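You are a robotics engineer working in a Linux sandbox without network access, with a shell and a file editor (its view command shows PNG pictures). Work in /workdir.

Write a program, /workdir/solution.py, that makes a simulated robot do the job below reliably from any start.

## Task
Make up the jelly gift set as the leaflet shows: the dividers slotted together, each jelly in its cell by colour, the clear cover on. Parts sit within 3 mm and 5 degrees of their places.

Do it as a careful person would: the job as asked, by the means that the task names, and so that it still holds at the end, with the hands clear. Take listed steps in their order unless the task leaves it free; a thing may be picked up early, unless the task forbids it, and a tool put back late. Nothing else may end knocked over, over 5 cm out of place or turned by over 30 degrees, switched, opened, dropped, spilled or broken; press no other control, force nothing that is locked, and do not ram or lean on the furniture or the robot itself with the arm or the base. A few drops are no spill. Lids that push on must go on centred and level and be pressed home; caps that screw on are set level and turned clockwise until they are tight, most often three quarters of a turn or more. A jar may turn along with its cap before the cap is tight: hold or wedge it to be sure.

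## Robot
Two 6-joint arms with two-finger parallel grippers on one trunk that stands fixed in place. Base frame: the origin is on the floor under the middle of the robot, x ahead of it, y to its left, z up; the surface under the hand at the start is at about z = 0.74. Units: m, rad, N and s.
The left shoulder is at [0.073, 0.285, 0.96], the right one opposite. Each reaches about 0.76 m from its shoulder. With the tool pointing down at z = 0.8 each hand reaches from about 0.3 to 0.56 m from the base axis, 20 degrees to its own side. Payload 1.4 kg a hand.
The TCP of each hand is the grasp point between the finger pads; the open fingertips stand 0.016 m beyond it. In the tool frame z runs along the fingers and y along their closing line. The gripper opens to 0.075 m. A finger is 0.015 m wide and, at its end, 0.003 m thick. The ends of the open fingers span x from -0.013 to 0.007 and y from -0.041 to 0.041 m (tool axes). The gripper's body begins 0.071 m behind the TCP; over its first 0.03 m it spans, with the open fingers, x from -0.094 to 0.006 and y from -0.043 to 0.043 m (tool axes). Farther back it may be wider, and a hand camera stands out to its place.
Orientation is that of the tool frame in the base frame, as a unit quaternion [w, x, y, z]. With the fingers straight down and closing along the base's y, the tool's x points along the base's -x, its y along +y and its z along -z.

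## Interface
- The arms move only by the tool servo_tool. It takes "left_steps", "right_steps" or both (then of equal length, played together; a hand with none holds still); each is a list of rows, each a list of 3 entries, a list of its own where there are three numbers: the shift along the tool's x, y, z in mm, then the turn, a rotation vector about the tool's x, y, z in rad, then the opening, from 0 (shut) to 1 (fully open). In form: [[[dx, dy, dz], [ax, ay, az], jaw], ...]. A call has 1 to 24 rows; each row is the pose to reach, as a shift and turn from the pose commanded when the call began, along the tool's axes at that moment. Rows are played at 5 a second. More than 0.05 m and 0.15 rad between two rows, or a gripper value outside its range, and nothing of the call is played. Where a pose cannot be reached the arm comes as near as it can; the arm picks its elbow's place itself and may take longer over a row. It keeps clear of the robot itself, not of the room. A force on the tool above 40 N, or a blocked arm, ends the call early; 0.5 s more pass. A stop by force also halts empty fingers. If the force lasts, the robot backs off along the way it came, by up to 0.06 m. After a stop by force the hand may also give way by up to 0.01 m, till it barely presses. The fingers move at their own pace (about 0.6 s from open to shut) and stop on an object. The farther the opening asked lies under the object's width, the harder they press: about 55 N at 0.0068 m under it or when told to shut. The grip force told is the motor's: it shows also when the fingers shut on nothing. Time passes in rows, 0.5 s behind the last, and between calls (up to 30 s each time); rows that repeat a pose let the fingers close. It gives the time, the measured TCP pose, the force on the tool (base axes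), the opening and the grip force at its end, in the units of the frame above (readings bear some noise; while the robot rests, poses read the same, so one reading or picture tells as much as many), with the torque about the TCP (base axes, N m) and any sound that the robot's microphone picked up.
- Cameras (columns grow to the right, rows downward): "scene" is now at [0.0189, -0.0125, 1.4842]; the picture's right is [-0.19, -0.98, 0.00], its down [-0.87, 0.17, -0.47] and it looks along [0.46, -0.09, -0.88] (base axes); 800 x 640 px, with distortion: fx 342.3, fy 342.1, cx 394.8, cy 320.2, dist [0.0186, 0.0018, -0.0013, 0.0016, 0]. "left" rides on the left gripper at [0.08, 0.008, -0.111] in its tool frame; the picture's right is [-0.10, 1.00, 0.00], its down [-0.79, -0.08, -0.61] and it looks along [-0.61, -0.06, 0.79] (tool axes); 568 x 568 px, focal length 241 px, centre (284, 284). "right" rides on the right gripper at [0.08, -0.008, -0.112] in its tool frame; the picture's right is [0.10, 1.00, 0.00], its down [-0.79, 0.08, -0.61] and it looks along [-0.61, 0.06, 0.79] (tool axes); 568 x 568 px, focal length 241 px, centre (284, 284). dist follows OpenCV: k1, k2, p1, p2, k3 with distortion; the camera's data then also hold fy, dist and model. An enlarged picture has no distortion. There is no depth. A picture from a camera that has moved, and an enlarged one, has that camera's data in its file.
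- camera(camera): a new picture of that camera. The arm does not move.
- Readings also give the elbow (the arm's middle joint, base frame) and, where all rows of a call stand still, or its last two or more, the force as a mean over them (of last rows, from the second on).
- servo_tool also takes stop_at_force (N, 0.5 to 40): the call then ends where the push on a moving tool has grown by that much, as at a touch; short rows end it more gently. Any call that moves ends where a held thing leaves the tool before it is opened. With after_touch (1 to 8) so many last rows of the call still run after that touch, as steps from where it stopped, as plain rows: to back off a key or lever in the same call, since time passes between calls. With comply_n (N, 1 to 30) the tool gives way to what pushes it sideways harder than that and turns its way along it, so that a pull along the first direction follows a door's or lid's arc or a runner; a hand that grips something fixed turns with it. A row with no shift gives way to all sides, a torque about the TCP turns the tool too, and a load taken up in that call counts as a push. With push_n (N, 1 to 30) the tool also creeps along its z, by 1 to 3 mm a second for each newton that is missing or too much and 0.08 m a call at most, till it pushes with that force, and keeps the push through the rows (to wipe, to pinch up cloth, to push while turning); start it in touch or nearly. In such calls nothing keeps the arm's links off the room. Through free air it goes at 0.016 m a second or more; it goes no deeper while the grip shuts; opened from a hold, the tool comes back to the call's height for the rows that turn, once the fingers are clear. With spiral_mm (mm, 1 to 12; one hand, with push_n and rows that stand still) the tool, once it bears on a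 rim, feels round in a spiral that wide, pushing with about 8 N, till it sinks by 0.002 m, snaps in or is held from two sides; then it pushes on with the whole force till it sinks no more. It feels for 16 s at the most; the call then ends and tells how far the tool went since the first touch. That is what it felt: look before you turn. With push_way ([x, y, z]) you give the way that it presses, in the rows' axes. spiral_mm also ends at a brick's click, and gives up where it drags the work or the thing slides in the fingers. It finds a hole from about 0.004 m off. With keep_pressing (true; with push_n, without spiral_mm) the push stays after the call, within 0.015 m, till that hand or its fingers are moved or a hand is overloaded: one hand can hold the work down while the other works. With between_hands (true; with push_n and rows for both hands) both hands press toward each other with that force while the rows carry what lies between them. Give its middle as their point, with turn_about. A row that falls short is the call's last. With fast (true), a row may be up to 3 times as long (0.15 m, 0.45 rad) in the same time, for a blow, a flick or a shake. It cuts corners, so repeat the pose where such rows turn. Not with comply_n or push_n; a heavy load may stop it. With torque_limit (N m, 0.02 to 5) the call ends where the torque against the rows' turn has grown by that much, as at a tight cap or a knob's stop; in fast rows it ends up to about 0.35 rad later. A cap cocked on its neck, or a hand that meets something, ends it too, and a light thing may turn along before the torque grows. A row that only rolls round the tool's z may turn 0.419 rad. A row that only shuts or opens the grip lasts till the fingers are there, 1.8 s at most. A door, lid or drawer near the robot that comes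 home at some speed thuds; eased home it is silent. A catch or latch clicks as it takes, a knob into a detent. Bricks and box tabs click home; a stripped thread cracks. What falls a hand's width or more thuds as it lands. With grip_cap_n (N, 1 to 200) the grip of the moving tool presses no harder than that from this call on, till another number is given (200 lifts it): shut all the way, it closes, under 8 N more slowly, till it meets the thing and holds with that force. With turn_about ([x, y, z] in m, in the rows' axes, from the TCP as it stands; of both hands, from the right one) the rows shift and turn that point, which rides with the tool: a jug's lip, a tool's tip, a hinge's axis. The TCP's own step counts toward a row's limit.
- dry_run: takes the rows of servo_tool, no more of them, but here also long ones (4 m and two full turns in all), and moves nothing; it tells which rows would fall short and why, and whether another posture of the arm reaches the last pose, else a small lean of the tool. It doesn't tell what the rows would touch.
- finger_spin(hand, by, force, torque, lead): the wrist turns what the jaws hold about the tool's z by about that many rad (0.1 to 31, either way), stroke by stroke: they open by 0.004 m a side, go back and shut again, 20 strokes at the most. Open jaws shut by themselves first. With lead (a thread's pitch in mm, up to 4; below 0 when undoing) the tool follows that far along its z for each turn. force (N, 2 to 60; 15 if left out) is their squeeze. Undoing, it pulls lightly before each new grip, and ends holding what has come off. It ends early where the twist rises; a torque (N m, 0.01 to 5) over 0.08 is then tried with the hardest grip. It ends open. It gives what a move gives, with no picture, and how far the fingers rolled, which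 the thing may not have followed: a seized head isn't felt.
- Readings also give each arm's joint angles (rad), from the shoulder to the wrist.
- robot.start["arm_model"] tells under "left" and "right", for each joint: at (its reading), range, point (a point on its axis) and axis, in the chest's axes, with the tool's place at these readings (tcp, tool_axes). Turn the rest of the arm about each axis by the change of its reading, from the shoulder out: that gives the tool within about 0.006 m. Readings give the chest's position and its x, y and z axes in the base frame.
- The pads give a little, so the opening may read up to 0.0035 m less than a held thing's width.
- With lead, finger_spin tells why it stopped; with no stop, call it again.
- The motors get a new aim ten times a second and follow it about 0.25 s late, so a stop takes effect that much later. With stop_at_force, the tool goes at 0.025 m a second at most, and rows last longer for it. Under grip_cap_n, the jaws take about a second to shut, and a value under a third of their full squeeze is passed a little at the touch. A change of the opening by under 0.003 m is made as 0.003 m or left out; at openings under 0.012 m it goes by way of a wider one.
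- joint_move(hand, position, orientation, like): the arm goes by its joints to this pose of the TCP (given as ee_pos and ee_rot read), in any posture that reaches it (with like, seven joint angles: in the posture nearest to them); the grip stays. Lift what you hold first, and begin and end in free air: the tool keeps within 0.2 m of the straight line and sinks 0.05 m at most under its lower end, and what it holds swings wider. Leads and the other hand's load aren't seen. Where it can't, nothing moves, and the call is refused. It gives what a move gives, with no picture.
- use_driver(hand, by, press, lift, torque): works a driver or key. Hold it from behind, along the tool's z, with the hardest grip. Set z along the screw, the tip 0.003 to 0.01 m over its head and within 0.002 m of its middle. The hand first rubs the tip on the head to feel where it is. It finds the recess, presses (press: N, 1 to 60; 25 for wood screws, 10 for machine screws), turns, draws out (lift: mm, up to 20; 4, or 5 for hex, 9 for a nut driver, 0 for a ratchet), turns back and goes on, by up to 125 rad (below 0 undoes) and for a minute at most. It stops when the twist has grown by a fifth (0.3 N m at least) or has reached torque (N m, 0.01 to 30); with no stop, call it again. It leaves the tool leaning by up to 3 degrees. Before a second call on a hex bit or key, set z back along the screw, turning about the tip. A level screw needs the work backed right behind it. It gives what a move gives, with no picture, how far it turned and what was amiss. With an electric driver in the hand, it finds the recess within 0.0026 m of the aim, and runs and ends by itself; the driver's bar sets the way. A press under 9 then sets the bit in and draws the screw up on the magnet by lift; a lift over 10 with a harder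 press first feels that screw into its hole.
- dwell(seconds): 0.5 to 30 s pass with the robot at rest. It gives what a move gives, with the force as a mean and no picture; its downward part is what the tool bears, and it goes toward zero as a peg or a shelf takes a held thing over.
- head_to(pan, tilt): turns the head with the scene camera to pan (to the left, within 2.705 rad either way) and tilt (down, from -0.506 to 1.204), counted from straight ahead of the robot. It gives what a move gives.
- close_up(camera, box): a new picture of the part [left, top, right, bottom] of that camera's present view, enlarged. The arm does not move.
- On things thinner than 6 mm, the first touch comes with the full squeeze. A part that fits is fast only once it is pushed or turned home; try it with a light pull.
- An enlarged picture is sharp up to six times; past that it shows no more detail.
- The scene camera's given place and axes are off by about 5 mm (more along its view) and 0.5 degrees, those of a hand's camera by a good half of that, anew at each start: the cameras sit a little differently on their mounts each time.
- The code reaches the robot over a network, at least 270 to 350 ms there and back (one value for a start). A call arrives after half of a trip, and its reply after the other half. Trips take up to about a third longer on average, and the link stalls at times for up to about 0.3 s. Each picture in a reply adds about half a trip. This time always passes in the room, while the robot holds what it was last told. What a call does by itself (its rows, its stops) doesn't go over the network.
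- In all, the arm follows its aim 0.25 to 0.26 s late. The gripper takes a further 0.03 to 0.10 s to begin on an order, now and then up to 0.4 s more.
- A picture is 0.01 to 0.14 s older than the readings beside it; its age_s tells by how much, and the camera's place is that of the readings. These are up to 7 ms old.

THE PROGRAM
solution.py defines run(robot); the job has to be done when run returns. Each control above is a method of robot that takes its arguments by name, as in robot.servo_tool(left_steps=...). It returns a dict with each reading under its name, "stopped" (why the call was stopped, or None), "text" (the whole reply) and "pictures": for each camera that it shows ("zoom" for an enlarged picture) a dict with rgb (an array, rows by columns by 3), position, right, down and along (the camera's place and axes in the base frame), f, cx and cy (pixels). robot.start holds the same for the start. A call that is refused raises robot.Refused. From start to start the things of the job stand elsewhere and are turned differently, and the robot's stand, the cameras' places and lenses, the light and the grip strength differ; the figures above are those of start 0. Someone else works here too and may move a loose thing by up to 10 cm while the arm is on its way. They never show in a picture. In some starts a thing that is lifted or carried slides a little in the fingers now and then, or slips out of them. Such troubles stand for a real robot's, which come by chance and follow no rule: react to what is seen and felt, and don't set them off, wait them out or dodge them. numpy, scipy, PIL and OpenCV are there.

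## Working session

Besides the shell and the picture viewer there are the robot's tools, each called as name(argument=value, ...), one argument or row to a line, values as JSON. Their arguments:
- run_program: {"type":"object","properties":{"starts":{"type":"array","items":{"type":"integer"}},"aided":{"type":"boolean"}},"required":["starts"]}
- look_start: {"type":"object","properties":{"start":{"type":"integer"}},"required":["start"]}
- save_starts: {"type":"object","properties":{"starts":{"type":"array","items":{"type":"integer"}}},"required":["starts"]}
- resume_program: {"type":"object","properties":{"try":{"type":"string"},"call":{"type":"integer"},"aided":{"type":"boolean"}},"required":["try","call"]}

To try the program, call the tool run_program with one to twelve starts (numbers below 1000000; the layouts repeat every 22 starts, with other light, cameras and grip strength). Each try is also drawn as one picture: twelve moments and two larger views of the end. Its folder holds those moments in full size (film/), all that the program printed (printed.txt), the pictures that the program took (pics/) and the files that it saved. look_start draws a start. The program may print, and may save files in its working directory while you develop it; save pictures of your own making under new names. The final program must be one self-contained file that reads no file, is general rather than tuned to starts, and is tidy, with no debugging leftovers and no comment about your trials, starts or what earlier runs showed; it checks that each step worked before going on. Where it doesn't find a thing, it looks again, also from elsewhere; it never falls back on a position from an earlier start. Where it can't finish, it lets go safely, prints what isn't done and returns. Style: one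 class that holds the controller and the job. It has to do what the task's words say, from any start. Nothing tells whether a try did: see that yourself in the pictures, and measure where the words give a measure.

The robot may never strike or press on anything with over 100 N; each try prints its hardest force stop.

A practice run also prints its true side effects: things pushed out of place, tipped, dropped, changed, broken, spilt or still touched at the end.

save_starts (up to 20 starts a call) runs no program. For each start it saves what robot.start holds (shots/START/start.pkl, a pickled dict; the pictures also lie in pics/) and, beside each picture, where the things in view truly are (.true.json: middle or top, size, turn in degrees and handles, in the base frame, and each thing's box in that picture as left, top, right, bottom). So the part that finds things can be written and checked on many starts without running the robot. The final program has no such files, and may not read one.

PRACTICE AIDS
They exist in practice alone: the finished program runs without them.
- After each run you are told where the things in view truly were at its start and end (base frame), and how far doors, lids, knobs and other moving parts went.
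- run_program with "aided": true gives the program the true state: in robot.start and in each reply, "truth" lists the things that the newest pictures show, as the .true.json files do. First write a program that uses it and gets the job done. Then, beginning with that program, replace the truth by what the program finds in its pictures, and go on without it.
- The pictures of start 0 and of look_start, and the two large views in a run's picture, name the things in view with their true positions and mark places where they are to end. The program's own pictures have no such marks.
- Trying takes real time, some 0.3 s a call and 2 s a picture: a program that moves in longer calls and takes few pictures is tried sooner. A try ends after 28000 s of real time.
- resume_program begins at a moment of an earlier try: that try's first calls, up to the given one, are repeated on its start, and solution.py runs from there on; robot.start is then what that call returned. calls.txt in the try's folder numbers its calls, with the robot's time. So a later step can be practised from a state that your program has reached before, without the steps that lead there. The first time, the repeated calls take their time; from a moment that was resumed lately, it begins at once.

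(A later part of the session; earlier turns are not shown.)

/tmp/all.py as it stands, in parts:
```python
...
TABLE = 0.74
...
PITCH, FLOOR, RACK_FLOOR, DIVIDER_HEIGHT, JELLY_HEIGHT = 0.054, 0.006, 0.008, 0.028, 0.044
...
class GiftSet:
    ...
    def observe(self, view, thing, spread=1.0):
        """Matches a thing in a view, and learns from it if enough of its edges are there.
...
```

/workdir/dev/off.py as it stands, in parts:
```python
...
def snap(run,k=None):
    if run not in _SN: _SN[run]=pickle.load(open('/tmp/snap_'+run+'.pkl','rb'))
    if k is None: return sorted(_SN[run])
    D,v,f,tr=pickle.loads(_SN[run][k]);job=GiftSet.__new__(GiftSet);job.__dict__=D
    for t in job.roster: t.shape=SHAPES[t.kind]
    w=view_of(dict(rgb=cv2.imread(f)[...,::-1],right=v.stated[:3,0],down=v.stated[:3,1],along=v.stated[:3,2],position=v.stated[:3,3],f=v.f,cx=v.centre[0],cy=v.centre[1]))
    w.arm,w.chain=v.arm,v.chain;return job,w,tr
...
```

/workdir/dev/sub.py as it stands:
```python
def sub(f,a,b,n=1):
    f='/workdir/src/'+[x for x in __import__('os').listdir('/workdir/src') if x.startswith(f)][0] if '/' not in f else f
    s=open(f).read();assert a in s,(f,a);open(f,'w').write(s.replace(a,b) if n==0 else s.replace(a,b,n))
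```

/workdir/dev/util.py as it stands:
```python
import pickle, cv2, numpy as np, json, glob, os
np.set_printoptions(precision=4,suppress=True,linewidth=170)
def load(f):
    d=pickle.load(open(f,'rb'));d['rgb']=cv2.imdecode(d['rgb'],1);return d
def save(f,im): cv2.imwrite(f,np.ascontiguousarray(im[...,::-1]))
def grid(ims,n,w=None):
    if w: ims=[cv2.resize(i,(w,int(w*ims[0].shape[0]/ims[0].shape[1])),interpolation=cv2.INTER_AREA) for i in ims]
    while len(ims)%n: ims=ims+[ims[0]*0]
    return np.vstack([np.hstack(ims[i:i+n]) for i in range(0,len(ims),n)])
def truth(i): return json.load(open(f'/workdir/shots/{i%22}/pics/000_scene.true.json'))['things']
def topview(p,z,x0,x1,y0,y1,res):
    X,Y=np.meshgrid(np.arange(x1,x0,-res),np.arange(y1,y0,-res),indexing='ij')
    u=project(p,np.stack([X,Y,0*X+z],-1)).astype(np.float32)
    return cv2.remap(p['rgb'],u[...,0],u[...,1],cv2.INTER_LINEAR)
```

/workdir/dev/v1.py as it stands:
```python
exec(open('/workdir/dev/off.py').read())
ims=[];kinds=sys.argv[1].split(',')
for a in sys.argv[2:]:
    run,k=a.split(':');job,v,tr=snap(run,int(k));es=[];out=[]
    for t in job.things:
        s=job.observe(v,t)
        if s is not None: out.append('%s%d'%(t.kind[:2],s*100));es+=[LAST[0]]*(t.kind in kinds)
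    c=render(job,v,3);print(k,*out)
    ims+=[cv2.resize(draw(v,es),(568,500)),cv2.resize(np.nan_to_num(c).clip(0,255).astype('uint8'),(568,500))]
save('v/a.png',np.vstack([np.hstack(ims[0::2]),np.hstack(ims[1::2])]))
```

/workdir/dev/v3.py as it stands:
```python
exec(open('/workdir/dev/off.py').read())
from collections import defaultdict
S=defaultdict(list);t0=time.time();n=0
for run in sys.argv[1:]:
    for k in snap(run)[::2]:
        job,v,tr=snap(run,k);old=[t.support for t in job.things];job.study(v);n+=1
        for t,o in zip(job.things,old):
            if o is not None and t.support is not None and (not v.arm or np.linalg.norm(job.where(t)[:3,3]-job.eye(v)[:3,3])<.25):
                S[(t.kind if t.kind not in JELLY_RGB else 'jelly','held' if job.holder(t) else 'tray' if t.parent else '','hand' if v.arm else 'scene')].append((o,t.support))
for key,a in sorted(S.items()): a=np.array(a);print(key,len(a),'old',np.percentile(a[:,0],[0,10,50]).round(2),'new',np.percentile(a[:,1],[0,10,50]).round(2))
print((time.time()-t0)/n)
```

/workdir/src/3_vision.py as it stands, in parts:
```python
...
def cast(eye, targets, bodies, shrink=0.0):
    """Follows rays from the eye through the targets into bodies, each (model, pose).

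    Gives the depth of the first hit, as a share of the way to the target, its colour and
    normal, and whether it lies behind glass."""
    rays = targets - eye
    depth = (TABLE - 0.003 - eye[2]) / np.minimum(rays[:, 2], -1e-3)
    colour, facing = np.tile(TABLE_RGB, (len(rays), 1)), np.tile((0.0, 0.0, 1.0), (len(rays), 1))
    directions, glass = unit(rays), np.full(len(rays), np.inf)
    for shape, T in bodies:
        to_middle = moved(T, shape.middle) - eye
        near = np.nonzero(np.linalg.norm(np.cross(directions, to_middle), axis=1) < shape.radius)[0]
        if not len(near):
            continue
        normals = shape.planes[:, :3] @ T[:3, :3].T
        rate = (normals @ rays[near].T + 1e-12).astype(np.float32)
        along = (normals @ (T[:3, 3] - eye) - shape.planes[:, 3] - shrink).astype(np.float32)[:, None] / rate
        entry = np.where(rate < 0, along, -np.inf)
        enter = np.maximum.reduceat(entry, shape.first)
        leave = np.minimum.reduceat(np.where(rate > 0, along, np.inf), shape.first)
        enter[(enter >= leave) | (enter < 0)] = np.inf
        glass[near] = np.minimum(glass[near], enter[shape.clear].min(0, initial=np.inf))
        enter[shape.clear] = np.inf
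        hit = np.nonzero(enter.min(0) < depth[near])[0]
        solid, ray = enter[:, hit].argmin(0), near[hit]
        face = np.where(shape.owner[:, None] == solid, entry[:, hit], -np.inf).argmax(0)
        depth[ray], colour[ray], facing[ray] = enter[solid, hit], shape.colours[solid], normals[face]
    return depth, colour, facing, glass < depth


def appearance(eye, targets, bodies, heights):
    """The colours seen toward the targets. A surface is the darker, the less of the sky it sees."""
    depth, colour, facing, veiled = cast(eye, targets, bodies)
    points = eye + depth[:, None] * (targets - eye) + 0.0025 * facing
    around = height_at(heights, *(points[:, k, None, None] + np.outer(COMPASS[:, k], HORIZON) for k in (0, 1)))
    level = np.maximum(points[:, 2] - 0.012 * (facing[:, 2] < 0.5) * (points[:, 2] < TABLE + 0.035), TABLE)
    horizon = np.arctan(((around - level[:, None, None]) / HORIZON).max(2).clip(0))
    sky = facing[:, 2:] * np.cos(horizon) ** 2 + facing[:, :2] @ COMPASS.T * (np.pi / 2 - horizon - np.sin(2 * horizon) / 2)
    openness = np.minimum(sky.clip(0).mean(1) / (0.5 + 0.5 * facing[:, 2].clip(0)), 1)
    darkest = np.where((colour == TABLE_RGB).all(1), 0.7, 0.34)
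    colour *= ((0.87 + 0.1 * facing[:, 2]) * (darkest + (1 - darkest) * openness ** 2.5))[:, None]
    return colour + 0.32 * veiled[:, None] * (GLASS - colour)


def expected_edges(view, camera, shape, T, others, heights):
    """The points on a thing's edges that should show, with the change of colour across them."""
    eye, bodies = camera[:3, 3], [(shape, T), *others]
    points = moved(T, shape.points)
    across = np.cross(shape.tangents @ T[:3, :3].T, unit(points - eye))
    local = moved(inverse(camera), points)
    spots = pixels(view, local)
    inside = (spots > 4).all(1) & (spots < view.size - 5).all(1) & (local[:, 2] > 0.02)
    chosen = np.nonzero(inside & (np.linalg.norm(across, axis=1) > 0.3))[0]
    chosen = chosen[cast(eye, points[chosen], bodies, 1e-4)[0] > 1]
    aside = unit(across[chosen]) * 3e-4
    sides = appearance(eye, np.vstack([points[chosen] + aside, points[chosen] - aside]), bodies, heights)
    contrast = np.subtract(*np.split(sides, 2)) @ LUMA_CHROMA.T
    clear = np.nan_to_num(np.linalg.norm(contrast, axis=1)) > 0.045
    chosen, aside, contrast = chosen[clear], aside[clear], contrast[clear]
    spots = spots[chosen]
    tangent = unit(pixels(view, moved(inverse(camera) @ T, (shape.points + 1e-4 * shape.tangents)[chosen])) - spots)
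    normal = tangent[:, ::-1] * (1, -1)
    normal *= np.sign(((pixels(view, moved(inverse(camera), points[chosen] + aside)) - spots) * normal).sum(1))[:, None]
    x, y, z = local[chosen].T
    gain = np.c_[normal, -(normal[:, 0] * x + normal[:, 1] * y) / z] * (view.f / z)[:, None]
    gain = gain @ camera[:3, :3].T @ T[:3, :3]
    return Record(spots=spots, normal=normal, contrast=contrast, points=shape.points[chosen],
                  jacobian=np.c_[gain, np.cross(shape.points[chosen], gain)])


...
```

View /workdir/v/a.png

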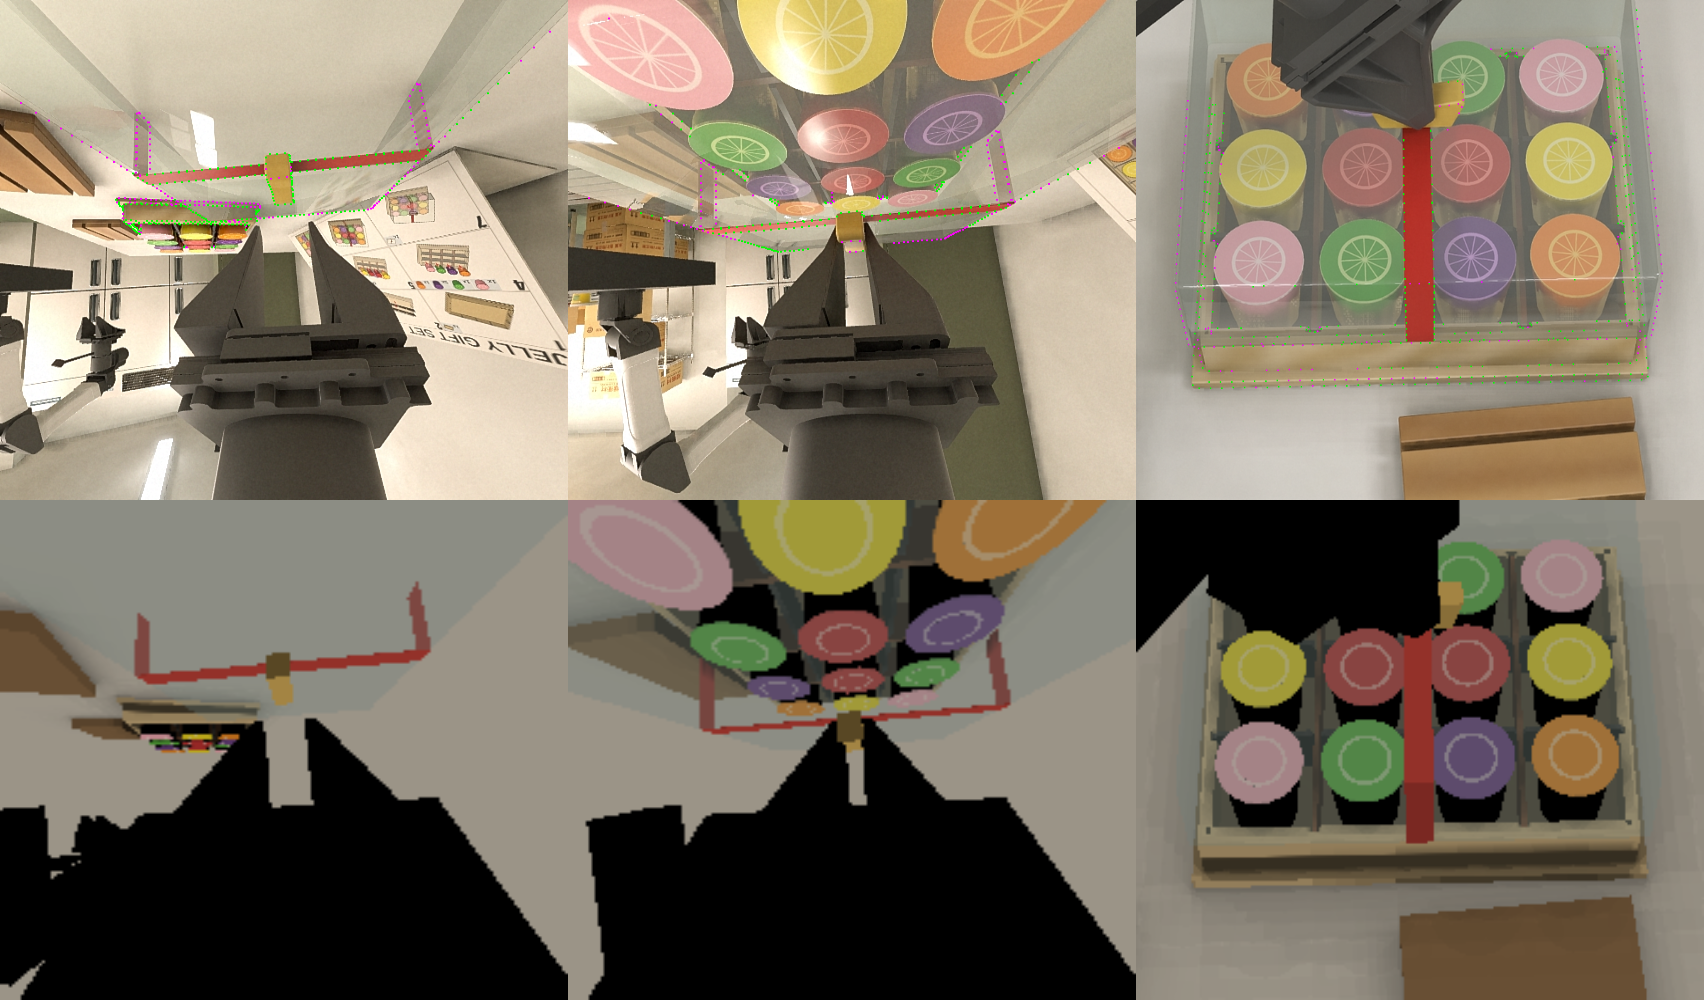

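```bash
cd /workdir && python3 - <<'E'
exec(open('/workdir/dev/sub.py').read())
sub('3',"(points[:, 2] < TABLE + 0.035), TABLE)","(points[:, 2] < TABLE + 0.035), TABLE + FLOOR)")
sub('3',"/ (0.5 + 0.5 * facing[:, 2].clip(0))","/ (0.5 + 0.5 * facing[:, 2].clip(-0.5))")
sub('3',"""    chosen = chosen[cast(eye, points[chosen], bodies, 1e-4)[0] > 1]
""","""    depth, _, _, veiled = cast(eye, points[chosen], bodies, 1e-4)
    chosen = chosen[(depth > 1) & ~(veiled & shape.clear.any())]
""")
sub('3',"return depth, colour, facing, glass < depth\n","return depth, colour, facing, glass < (np.minimum(depth, 1) if shrink else depth)\n")
E
python3 dev/v1.py cover,tray 014_start3:372 014_start3:394 014_start3:395 014_start3:404 | cut -c1-30; python3 dev/v3.py 014_start3 & python3 dev/v3.py 014_start0 > /tmp/o; wait; cat /tmp/o
```

```text
372 tr59 co90 sh94 lo95 sh67 l
394 tr78 co84 lo92 lo25 lo39 o
395 tr79 co78 lo97 sh32 sh21 l
404 tr68 co82 lo84 lo19 lo17 o
('cover', '', 'hand') 4 old [0.45 0.55 0.8 ] new [0.6  0.6  0.73]
('cover', 'held', 'hand') 8 old [0.75 0.76 0.79] new [0.8  0.82 0.84]
('cover', 'tray', 'hand') 1 old [0.75 0.75 0.75] new [0.82 0.82 0.82]
('jelly', '', 'hand') 40 old [0.23 0.74 0.96] new [0.26 0.79 0.96]
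('jelly', '', 'scene') 2 old [0.98 0.98 0.99] new [0.98 0.98 0.99]
('jelly', 'held', 'hand') 32 old [0.14 0.25 0.9 ] new [0.14 0.25 0.9 ]
('jelly', 'tray', 'hand') 88 old [0.17 0.68 0.95] new [0.14 0.77 0.95]
('long', '', 'hand') 4 old [0.63 0.67 0.83] new [0.64 0.64 0.77]
('long', 'held', 'hand') 5 old [0.74 0.77 0.98] new [0.74 0.77 0.98]
('long', 'tray', 'hand') 74 old [0.24 0.5  0.82] new [0.33 0.5  0.8 ]
('long rack', '', 'hand') 21 old [0.57 0.7  0.95] new [0.56 0.67 0.95]
('short', '', 'hand') 6 old [0.64 0.68 0.73] new [0.64 0.67 0.74]
('short', 'held', 'hand') 8 old [0.38 0.4  0.62] new [0.39 0.4  0.6 ]
('short', 'tray', 'hand') 81 old [0.34 0.54 0.89] new [0.36 0.56 0.87]
('short rack', '', 'hand') 4 old [0.89 0.91 0.97] new [0.89 0.91 0.97]
('tray', '', 'hand') 47 old [0.67 0.7  0.79] new [0.57 0.71 0.79]
('tray', '', 'scene') 1 old [0.93 0.93 0.93] new [0.91 0.91 0.91]
0.4221120346551654
('cover', '', 'hand') 1 old [0.78 0.78 0.78] new [0.83 0.83 0.83]
('cover', 'held', 'hand') 8 old [0.57 0.58 0.61] new [0.62 0.64 0.67]
('jelly', '', 'hand') 43 old [0.24 0.35 0.97] new [0.21 0.38 0.97]
('jelly', '', 'scene') 4 old [0.93 0.94 0.99] new [0.94 0.95 0.99]
('jelly', 'held', 'hand') 25 old [0.14 0.22 0.83] new [0.14 0.22 0.83]
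('jelly', 'tray', 'hand') 109 old [0.1  0.84 0.93] new [0.1  0.85 0.94]
('long', '', 'hand') 4 old [0.66 0.7  0.85] new [0.66 0.7  0.84]
('long', 'held', 'hand') 7 old [0.3  0.63 0.96] new [0.4  0.66 0.96]
('long', 'tray', 'hand') 91 old [0.27 0.43 0.78] new [0.14 0.46 0.76]
('long rack', '', 'hand') 14 old [0.86 0.89 0.96] new [0.87 0.9  0.96]
('short', '', 'hand') 7 old [0.69 0.7  0.75] new [0.68 0.69 0.75]
('short', 'held', 'hand') 15 old [0.36 0.53 0.59] new [0.36 0.53 0.58]
('short', 'tray', 'hand') 91 old [0.25 0.42 0.83] new [0.26 0.43 0.82]
('short rack', '', 'hand') 5 old [0.86 0.88 0.96] new [0.89 0.9  0.95]
('tray', '', 'hand') 60 old [0.21 0.6  0.81] new [0.53 0.7  0.78]
0.4063817983145242
```

```bash
cd /workdir && grep -h "see [lr].*\(or\|pu\|gr\|pi\|ye\|re\|sh\)\*[0-4]\?[0-9]\b" runs/014_start3/log.txt runs/014_start0/log.txt | sed 's/see \(.\).* \([a-z]*\*[0-9]*\).*/\1 \2/' | tr -s ' ' | tr '\n' ';'; echo; grep -h WAY runs/014_start3/log.txt runs/014_start0/log.txt | cut -c1-50 | tr -s ' ' | tr '\n' ';'
```

```text
 68 148s l sh*40; 70 151s l sh*48; 92 197s l sh*38;121 257s l or*47;124 265s l or*4;126 270s l or*17;128 273s l or*21;130 276s l or*13;132 279s l or*9;240 508s r re*24;242 513s r re*20;244 516s r re*20;254 533s r re*20;257 540s r re*33;259 545s r re*29;261 548s r re*28;102 198s l sh*48;116 216s l sh*44;118 220s l sh*36;166 310s r or*20;169 317s r or*24;171 322s r or*24;173 325s r or*22;175 327s r or*24;185 345s r pu*21;188 352s r pu*28;190 356s r pu*30;192 359s r pu*32;194 362s r pu*29;196 365s r pu*36;278 511s r re*22;281 518s r re*15;283 522s r re*13;285 525s r re*14;
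 4 11s WAY long left cost 2.1 tilt 45 from (367; 16 46s WAY long left cost 2.3 tilt 50 from (372; 34 83s WAY long left cost 1.1 tilt 25 from (409; 54 118s WAY short left cost 1.0 tilt 20 from (35; 73 156s WAY short left cost 1.3 tilt 25 from (39; 95 202s WAY short left cost 1.7 tilt 35 from (43;115 246s WAY orange left cost 2.3 tilt 45 from (3;135 284s WAY purple right cost 2.1 tilt 45 from (;149 316s WAY purple left cost 2.0 tilt 35 from (4;172 366s WAY green right cost 1.7 tilt 35 from (5;192 409s WAY pink right cost 1.6 tilt 25 from (48;212 448s WAY yellow right cost 1.8 tilt 35 from (;230 484s WAY red right cost 1.6 tilt 35 from (461;247 520s WAY red right cost 1.7 tilt 35 from (641;264 553s WAY yellow right cost 1.1 tilt 20 from (;284 591s WAY pink right cost 1.5 tilt 25 from (39;300 625s WAY green right cost 1.3 tilt 25 from (3;316 659s WAY purple right cost 1.1 tilt 15 from (;332 689s WAY orange right cost 2.9 tilt 55 from (;350 725s WAY orange right cost 1.6 tilt 15 from (;368 763s WAY cover left cost 2.2 tilt 45 from (59; 4 10s WAY long right cost 0.9 tilt 20 from (33; 17 45s WAY long right cost 1.1 tilt 25 from (34; 39 83s WAY long right cost 0.7 tilt 15 from (30; 59 117s WAY short left cost 0.9 tilt 20 from (31; 73 147s WAY short left cost 0.9 tilt 20 from (31;121 225s WAY short right cost 1.1 tilt 30 from (2;141 266s WAY short right cost 1.4 tilt 35 from (3;159 298s WAY orange right cost 1.7 tilt 35 from (;178 332s WAY purple right cost 1.7 tilt 35 from (;199 370s WAY green right cost 1.4 tilt 25 from (5;217 401s WAY pink right cost 1.2 tilt 20 from (46;235 433s WAY yellow right cost 1.3 tilt 25 from (;253 466s WAY red right cost 1.2 tilt 20 from (446;271 500s WAY red right cost 1.7 tilt 35 from (641;288 530s WAY yellow right cost 1.6 tilt 35 from (;304 559s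 WAY pink right cost 0.9 tilt 0 from (332;324 595s WAY green right cost 1.0 tilt 15 from (3;342 630s WAY purple right cost 1.0 tilt 10 from (;360 663s WAY orange right cost 1.0 tilt 0 from (2;378 696s WAY cover left cost 2.8 tilt 30 from (61;
```

```bash
cd /workdir && cat > dev/v4.py <<'E'
exec(open('/workdir/dev/off.py').read())
ims=[]
for a in sys.argv[1:]:
    run,k=a.split(':');job,v,tr=snap(run,int(k));t=[a.held for a in job.arms.values() if a.held][0]
    s=job.observe(v,t);e,m=LAST[0];c=e.spots.mean(0);r=max(np.ptp(e.spots,axis=0).max()*.65,45);z=210/r
    im=cv2.warpAffine(v.rgb.astype('uint8'),np.array([[z,0,210-z*c[0]],[0,z,210-z*c[1]]]),(420,420),flags=cv2.INTER_CUBIC)
    for p,f in zip((e.spots-c)*z+210,m.found): cv2.circle(im,tuple(int(x) for x in p.round()),1,(0,255,0) if f else (255,0,255),-1)
    cv2.putText(im,'%s %.2f'%(k,s),(5,20),0,.7,(255,255,0),2);ims.append(im)
save('v/a.png',grid(ims,4))
E
rm -f v/a.png; python3 dev/v4.py 014_start3:121 014_start3:124 014_start3:242 014_start0:169 014_start0:281 014_start0:208 014_start3:68 014_start0:118
```

```text
(no output)
```

View /workdir/v/a.png

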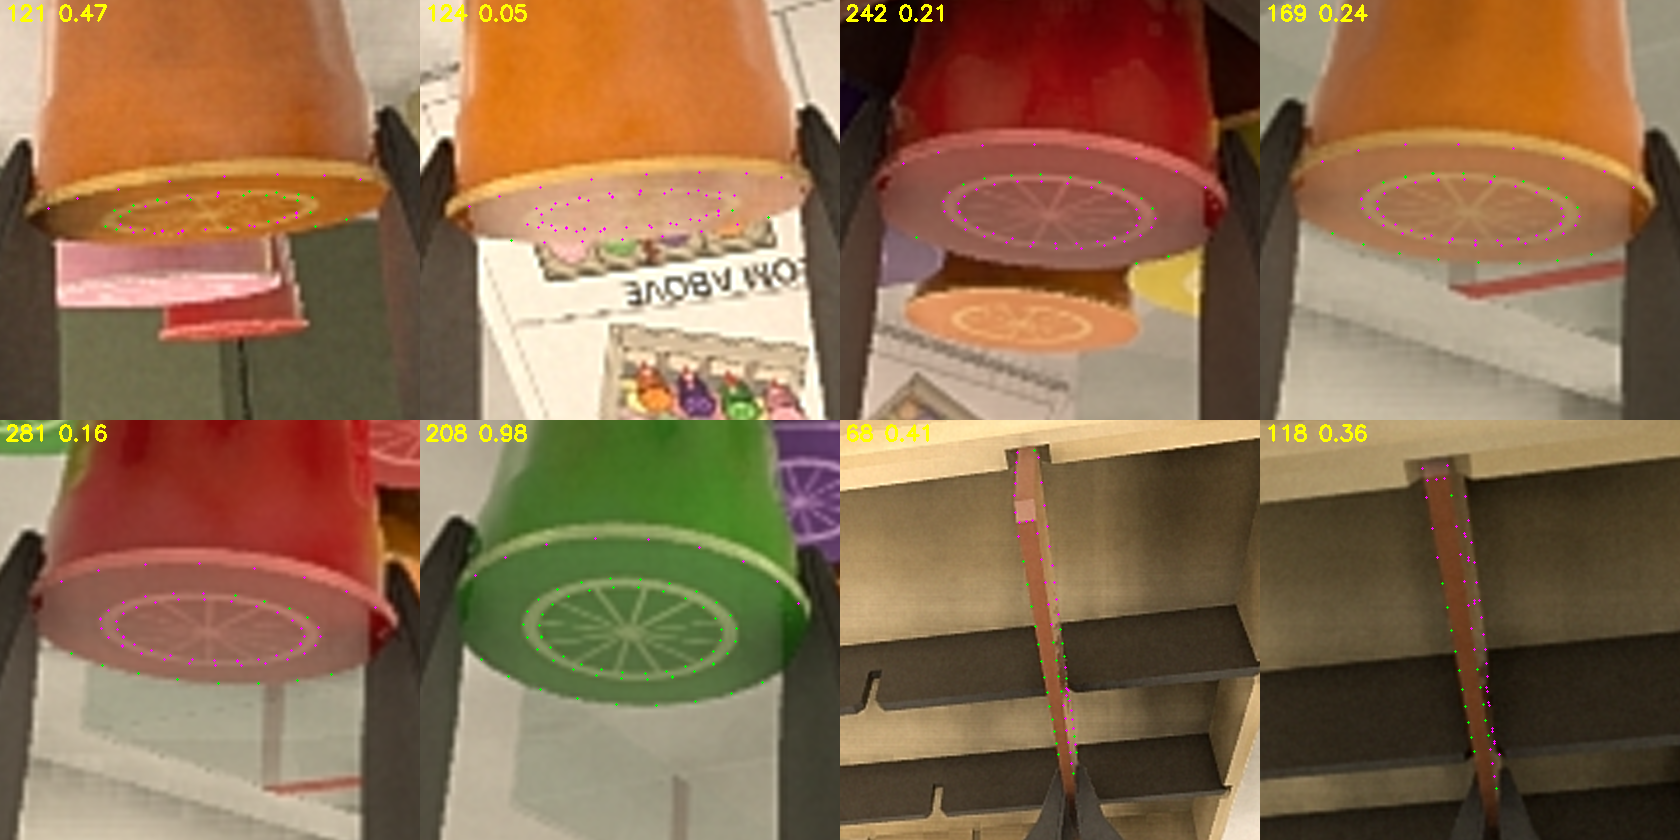

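```bash
cd /workdir; ls; wc -l src/*; cat dev/build.sh; cat src/1_* src/2_*
```

```text
dev
pics
runs
shots
solution.py
src
start0
sv
v
  156 src/1_geometry.py
  123 src/2_models.py
  137 src/3_vision.py
   84 src/4_search.py
  104 src/5_planning.py
  194 src/6_filter.py
   72 src/7a_sensing.py
  113 src/7b_choosing.py
   85 src/8_moving.py
  149 src/9_job.py
 1217 total
#!/bin/bash
# build.sh [final]
cd /workdir; export LC_ALL=C
if [ "$1" = final ]; then cat src/*.py > solution.py; else cat src/*.py dev/hooks.py > solution.py; fi
python3 -c "import ast;ast.parse(open('solution.py').read())" && wc -l solution.py
"""Makes up the jelly gift set: five dividers, twelve jellies by colour, the clear cover.

Every part has a model of convex solids. Its edges are matched in the pictures, and one
Kalman filter keeps the parts' places together with the errors of the cameras and arms.
Units are m and rad, except for the models, which are given in mm.
"""
from functools import cache
from itertools import product
from types import SimpleNamespace as Record

import cv2
import numpy as np
from scipy import ndimage
from scipy.spatial import ConvexHull

TABLE = 0.74
SIDE = {"left": 1.0, "right": -1.0}


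# ---------------------------------------------------------------- poses

def rotation(vector):
    return cv2.Rodrigues(np.asarray(vector, float))[0]


def rotation_vector(R):
    axis = np.array([R[2, 1] - R[1, 2], R[0, 2] - R[2, 0], R[1, 0] - R[0, 1]]) / 2
    sine = np.linalg.norm(axis)
    if sine < 1e-6 and np.trace(R) < 0:
        return cv2.Rodrigues(R)[0].ravel()
    return axis * np.arctan2(sine, (np.trace(R) - 1) / 2) / max(sine, 1e-15)


def pose(position=(0, 0, 0), R=np.eye(3)):
    T = np.eye(4)
    T[:3, :3], T[:3, 3] = R, position
    return T


def upright(x, y, z=0.0, yaw=0.0):
    return pose((x, y, z), rotation((0, 0, yaw)))


def inverse(T):
    return pose(-T[:3, :3].T @ T[:3, 3], T[:3, :3].T)


def nudge(step):
    """The pose for a shift and a rotation vector."""
    return pose(step[:3], rotation(step[3:]))


def step_between(A, B):
    """The shift and rotation vector, in the axes of pose A, that lead to pose B."""
    D = inverse(A) @ B
    return np.r_[D[:3, 3], rotation_vector(D[:3, :3])]


def path_through(poses, pace):
    """Rows on straight lines from the first pose through the others, no more than pace apart."""
    rows = []
    for A, B in zip(poses, poses[1:]):
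        step = step_between(A, B)
        count = int(max(np.linalg.norm(step[:3]) / pace, np.linalg.norm(step[3:]) / 0.13)) + 1
        rows += [A @ nudge(step * k / count) for k in range(1, count + 1)]
    return rows


def adjoint(T):
    """Carries a small step from the axes of pose T over to the axes that T is given in."""
    A = np.zeros((6, 6))
    A[:3, :3] = A[3:, 3:] = T[:3, :3]
    A[:3, 3:] = np.cross(T[:3, 3], T[:3, :3].T).T
    return A


def moved(T, points):
    return np.asarray(points) @ T[:3, :3].T + T[:3, 3]


def raised(T, height):
    return pose((0, 0, height)) @ T


def yaw_of(T):
    return np.arctan2(T[1, 0], T[0, 0])


def lean_of(T):
    return np.arccos(np.clip(T[2, 2], -1, 1))


def wrapped(angle, period=2 * np.pi):
    return (angle + period / 2) % period - period / 2


def unit(vectors):
    return vectors / (np.linalg.norm(vectors, axis=-1, keepdims=True) + 1e-12)


def tool_pose(position, heading=0.0, tilt=0.0):
    """Fingers down, then tilted toward the heading; they close across the heading."""
    return pose(position, rotation((0, 0, heading)) @ rotation((0, np.pi - tilt, 0)))


# ---------------------------------------------------------------- the arms

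JOINT_LOW = np.array([-2.58, -1.535, 0.42, -1.535, 0.035, -2.059])
JOINT_HIGH = np.array([3.01, 2.059, 3.054, 1.535, 3.106, 2.059])
UPPER_ARM, FOREARM, WRIST = 0.264, np.array([0.245, 0.0, 0.06]), 0.074
WRIST_IN_TOOL = np.array([-0.044, 0.0, -0.1663])
JOINT_AXES = (2, 1, 1, 1, 0, 2)


def shoulder(hand):
    return np.array([0.06, 0.3 * SIDE[hand], 0.96])


def link_poses(hand, q):
    """The poses of the six links and of the tool, from the shoulder out."""
    side, right = SIDE[hand], np.pi / 2
    links = [pose(shoulder(hand), rotation((0, 0, -side * q[0])))]
    for offset, turn in (((0.02, 0, 0), (0, q[1], 0)),
                         ((0, 0, UPPER_ARM), (0, q[2] - right, 0)),
                         (FOREARM, (0, q[3] - right, 0)),
                         ((0, 0, -WRIST), (side * (q[4] - right), 0, 0)),
                         ((0, 0, 0), (0, 0, side * q[5])),
                         (WRIST_IN_TOOL, (0, np.pi, 0))):
        links.append(links[-1] @ pose(offset, rotation(turn)))
    return links


def joints_for(hand, T):
    """The joint angles for one tool pose or a stack of them; a stretched arm where out of reach."""
    side, R = SIDE[hand], T[..., :3, :3]
    x, y, z = np.moveaxis(T[..., :3, 3] + R @ WRIST_IN_TOOL - shoulder(hand), -1, 0)
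    swing = np.arctan2(y, x)
    c, s = np.cos(swing)[..., None], np.sin(swing)[..., None]
    out, across = c * R[..., 0, :] + s * R[..., 1, :], c * R[..., 1, :] - s * R[..., 0, :]
    pitch = np.arctan2(out[..., 2], -R[..., 2, 2])
    reach, height = np.hypot(x, y) - 0.02 - WRIST * np.sin(pitch), z + WRIST * np.cos(pitch)
    forearm = np.linalg.norm(FOREARM)
    cosine = (reach ** 2 + height ** 2 - UPPER_ARM ** 2 - forearm ** 2) / (2 * UPPER_ARM * forearm)
    bend = np.arccos(np.clip(cosine, -1, 1))
    lift = np.arctan2(reach, height) - np.arctan2(forearm * np.sin(bend), UPPER_ARM + forearm * np.cos(bend))
    elbow = bend + np.arctan2(FOREARM[2], FOREARM[0])
    return np.stack([-side * swing, lift, elbow, np.pi - pitch - lift - elbow,
                     np.pi / 2 + side * np.arcsin(np.clip(across[..., 2], -1, 1)),
                     side * np.arctan2(-across[..., 0], across[..., 1])], -1)


def joint_margin(q):
    """How far the joint nearest to its limit is from it; negative where out of reach."""
    return np.minimum(q - JOINT_LOW, JOINT_HIGH - q).min(-1)


# ---------------------------------------------------------------- models

TABLE_RGB = np.array([160.0, 153.0, 140.0])
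WOOD, RACK_BROWN, DARK_GREY, RED_BROWN = (182, 156, 112), (108, 82, 54), (58, 55, 50), (108, 68, 43)
GLASS, RIBBON, GOLD, UNKNOWN = (110, 128, 124), (152, 51, 43), (170, 138, 70), (np.nan,) * 3
JELLY_RGB = {"orange": (189, 109, 26), "purple": (88, 53, 105), "green": (71, 140, 48),
             "pink": (196, 138, 144), "yellow": (192, 172, 26), "red": (154, 41, 39)}
PATTERN = (("orange", "purple", "green", "pink"),
           ("yellow", "red", "red", "yellow"),
           ("pink", "green", "purple", "orange"))
PITCH, FLOOR, RACK_FLOOR, DIVIDER_HEIGHT, JELLY_HEIGHT = 0.054, 0.006, 0.008, 0.028, 0.044
DIVIDERS = ("long", "short")


def box(xs, ys, zs):
    return list(product(xs, ys, zs))


def prism(outline, ys):
    return [(x, y, z) for x, z in outline for y in ys]


def cone(radii, zs, sides=24):
    angles = np.arange(sides) * 2 * np.pi / sides
    return [(r * np.cos(a) / np.cos(np.pi / sides), r * np.sin(a) / np.cos(np.pi / sides), z)
            for r, z in zip(radii, zs) for a in angles]


def model(solids, spacing=4.0, y_spacing=None):
    """Joins convex solids, each (corners, colour), and spreads sample points over their edges."""
    planes, colours, corners, points, tangents = [], [], [], [np.zeros((0, 3))], [np.zeros((0, 3))]
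    for vertices, colour in solids:
        hull = ConvexHull(np.array(vertices, float))
        faces = hull.equations[np.unique(hull.equations.round(5), axis=0, return_index=True)[1]]
        planes.append(faces * [1, 1, 1, 1e-3])
        colours.append(colour)
        corners.append(hull.points * 1e-3)
        if colour is UNKNOWN:
            continue
        on_face = abs(hull.points @ faces[:, :3].T + faces[:, 3]) < 1e-4
        for i, j in zip(*np.nonzero(np.triu(on_face.astype(int) @ on_face.T >= 2, 1))):
            edge = hull.points[j] - hull.points[i]
            count = int(np.linalg.norm(edge / (spacing, y_spacing or spacing, spacing)) + 0.6)
            points.append(hull.points[i] + np.outer(np.arange(count) + 0.5, edge) / max(count, 1))
            tangents.append(np.tile(unit(edge), (count, 1)))
    sizes = [len(p) for p in planes]
    low, high = np.vstack(corners).min(0), np.vstack(corners).max(0)
    return Record(planes=np.vstack(planes), first=np.cumsum([0] + sizes[:-1]), corners=corners,
                  owner=np.repeat(np.arange(len(sizes)), sizes), colours=np.array(colours, float),
                  clear=np.array([colour is GLASS for colour in colours]),
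                  points=np.vstack(points) * 1e-3, tangents=np.vstack(tangents),
                  low=low, high=high, middle=(low + high) / 2, radius=np.linalg.norm(high - low) / 2)


def tray_model():
    solids = [box((-119.5, 119.5), (-92.5, 92.5), (0, 6))]
    section = ((109.5, 6), (109.5, 34), (111.6, 34), (113.6, 31), (113.6, 6))
    for quarter in range(4):
        inset, trim, grooves = (27, 0, (-54, 0, 54)) if quarter % 2 else (0, 27, (-27, 27))
        wall = [[(x, end * (x - trim), z) for x, z in section for end in (-1, 1)]]
        for a, b in zip((None, *grooves), (*grooves, None)):
            wall.append([(x, y, z) for x in (106.5, 109.5) for gap, z in ((2, 6), (2, 32), (3.7, 34))
                         for y in (trim - 106.5 if a is None else a + gap, 106.5 - trim if b is None else b - gap)])
        solids += [moved(upright(0, 0, 0, quarter * np.pi / 2) @ pose((-inset, 0, 0)), piece) for piece in wall]
    return model([(piece, WOOD) for piece in solids], 6.0)


def divider_model(half, slots, slots_up, colour):
    outlines = [[(end * x, z) for end in (-1, 1) for x, z in ((half - 2, 0), (half, 2), (half, 14))]]
    for a, b in zip((-half, *np.add(slots, 2)), (*np.subtract(slots, 2), half)):
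        outlines.append([(a, 14), (a, 26), (a + 2, 28), (b - 2, 28), (b, 26), (b, 14)])
    return model([(prism([(x, z if slots_up else 28 - z) for x, z in outline], (-1.5, 1.5)), colour)
                  for outline in outlines], y_spacing=1.0)


def jelly_model(rgb):
    """The translucent cup has no outline to trust; the lid and its printed ring have."""
    pale = 0.5 * np.array(rgb) + 0.5 * np.array((205, 195, 178))
    return model([(cone((16, 20), (0, 43), 12), UNKNOWN), (cone((22.5, 22.5), (43, 44)), rgb),
                  (cone((13.75, 13.75), (44, 44.02)), pale), (cone((11.75, 11.75), (44.02, 44.04)), rgb)], 5.0)


def cover_model():
    bow = [prism(((0, 51.6), (end * 17.7, 51.6), (end * 23.2, 70.6), (0, 67.6)), (-6.7, 6.7)) for end in (-1, 1)]
    ribbon = [box((-7, 7), (-90.5, 90.5), (51.6, 51.9))]
    ribbon += [box((-7, 7), (90.2 * end, 90.5 * end), (0, 51.6)) for end in (-1, 1)]
    return model([(box((-117.3, 117.3), (-90.2, 90.2), (0, 51.6)), GLASS),
                  *((piece, RIBBON) for piece in ribbon), *((piece, GOLD) for piece in bow)], 5.0)


def fingertips_model():
    """The fully open fingers, of which the tips and the inner edges are matched."""
    tip = [(x, y, z) for xs, ys, z in (((6, -6.6), (0, 2.8), 16), ((6, -16.5), (0, 5.35), 2)) for x in xs for y in ys]
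    blade = prism(((6, 2), (-16.5, 2), (-42.7, -35), (6, -35)), (0, 1))
    rest = box((-15, 8), (1, 8), (3,)) + box((-70, 8), (1, 30), (-60,))
    return model([((np.array(piece) + (0, 37.5, 0)) * (1, side, 1), colour) for side in (-1, 1)
                  for piece, colour in ((tip, DARK_GREY), (blade, DARK_GREY), (rest, UNKNOWN))], 1.5)


SHAPES = {"tray": tray_model(), "cover": cover_model(), "fingertips": fingertips_model(),
          "long": divider_model(109, (-54, 0, 54), True, DARK_GREY),
          "short": divider_model(82, (-27, 27), False, RED_BROWN),
          "long rack": model([(box((-60, 60), (-34, 34), (0, 15)), RACK_BROWN)], 6.0),
          "short rack": model([(box((-60, 60), (-52, 52), (0, 15)), RACK_BROWN)], 6.0),
          **{colour: jelly_model(rgb) for colour, rgb in JELLY_RGB.items()}}
FINGER = np.array([(-6.6, 0, 16), (6, 0, 16), (-6.6, 3, 16), (6, 3, 16), (6, 7, -5), (-22, 3, -5),
                   (6, 0, -63), (6, 27, -63), (-80, 0, -63), (-80, 27, -63)])


@cache
def gripper_model(width):
    """The gripper as something that hides the view, a little larger than it is."""
    finger = np.vstack([FINGER + offset for offset in box((-2, 2), (-1.5, 2), (0, 2))]) + (0, 500 * width, 0)
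    solids = (finger, finger * (1, -1, 1), box((-96, 12), (-52, 52), (-110, -58)), box((-80, -8), (-36, 36), (-200, -110)))
    return model([(solid, UNKNOWN) for solid in solids])


ARM_LINKS = {1: model([(box((-55, 55), (-55, 55), (-50, 310)), UNKNOWN)]),
             2: model([(box((-45, 285), (-50, 50), (-40, 110)), UNKNOWN)]),
             3: model([(box((-45, 45), (-50, 50), (-110, 40)), UNKNOWN)]),
             6: model([(box((-10, 80), (-13, 13), (-132, -116)), UNKNOWN), (box((70, 106), (-22, 22), (-140, -104)), UNKNOWN)])}
```

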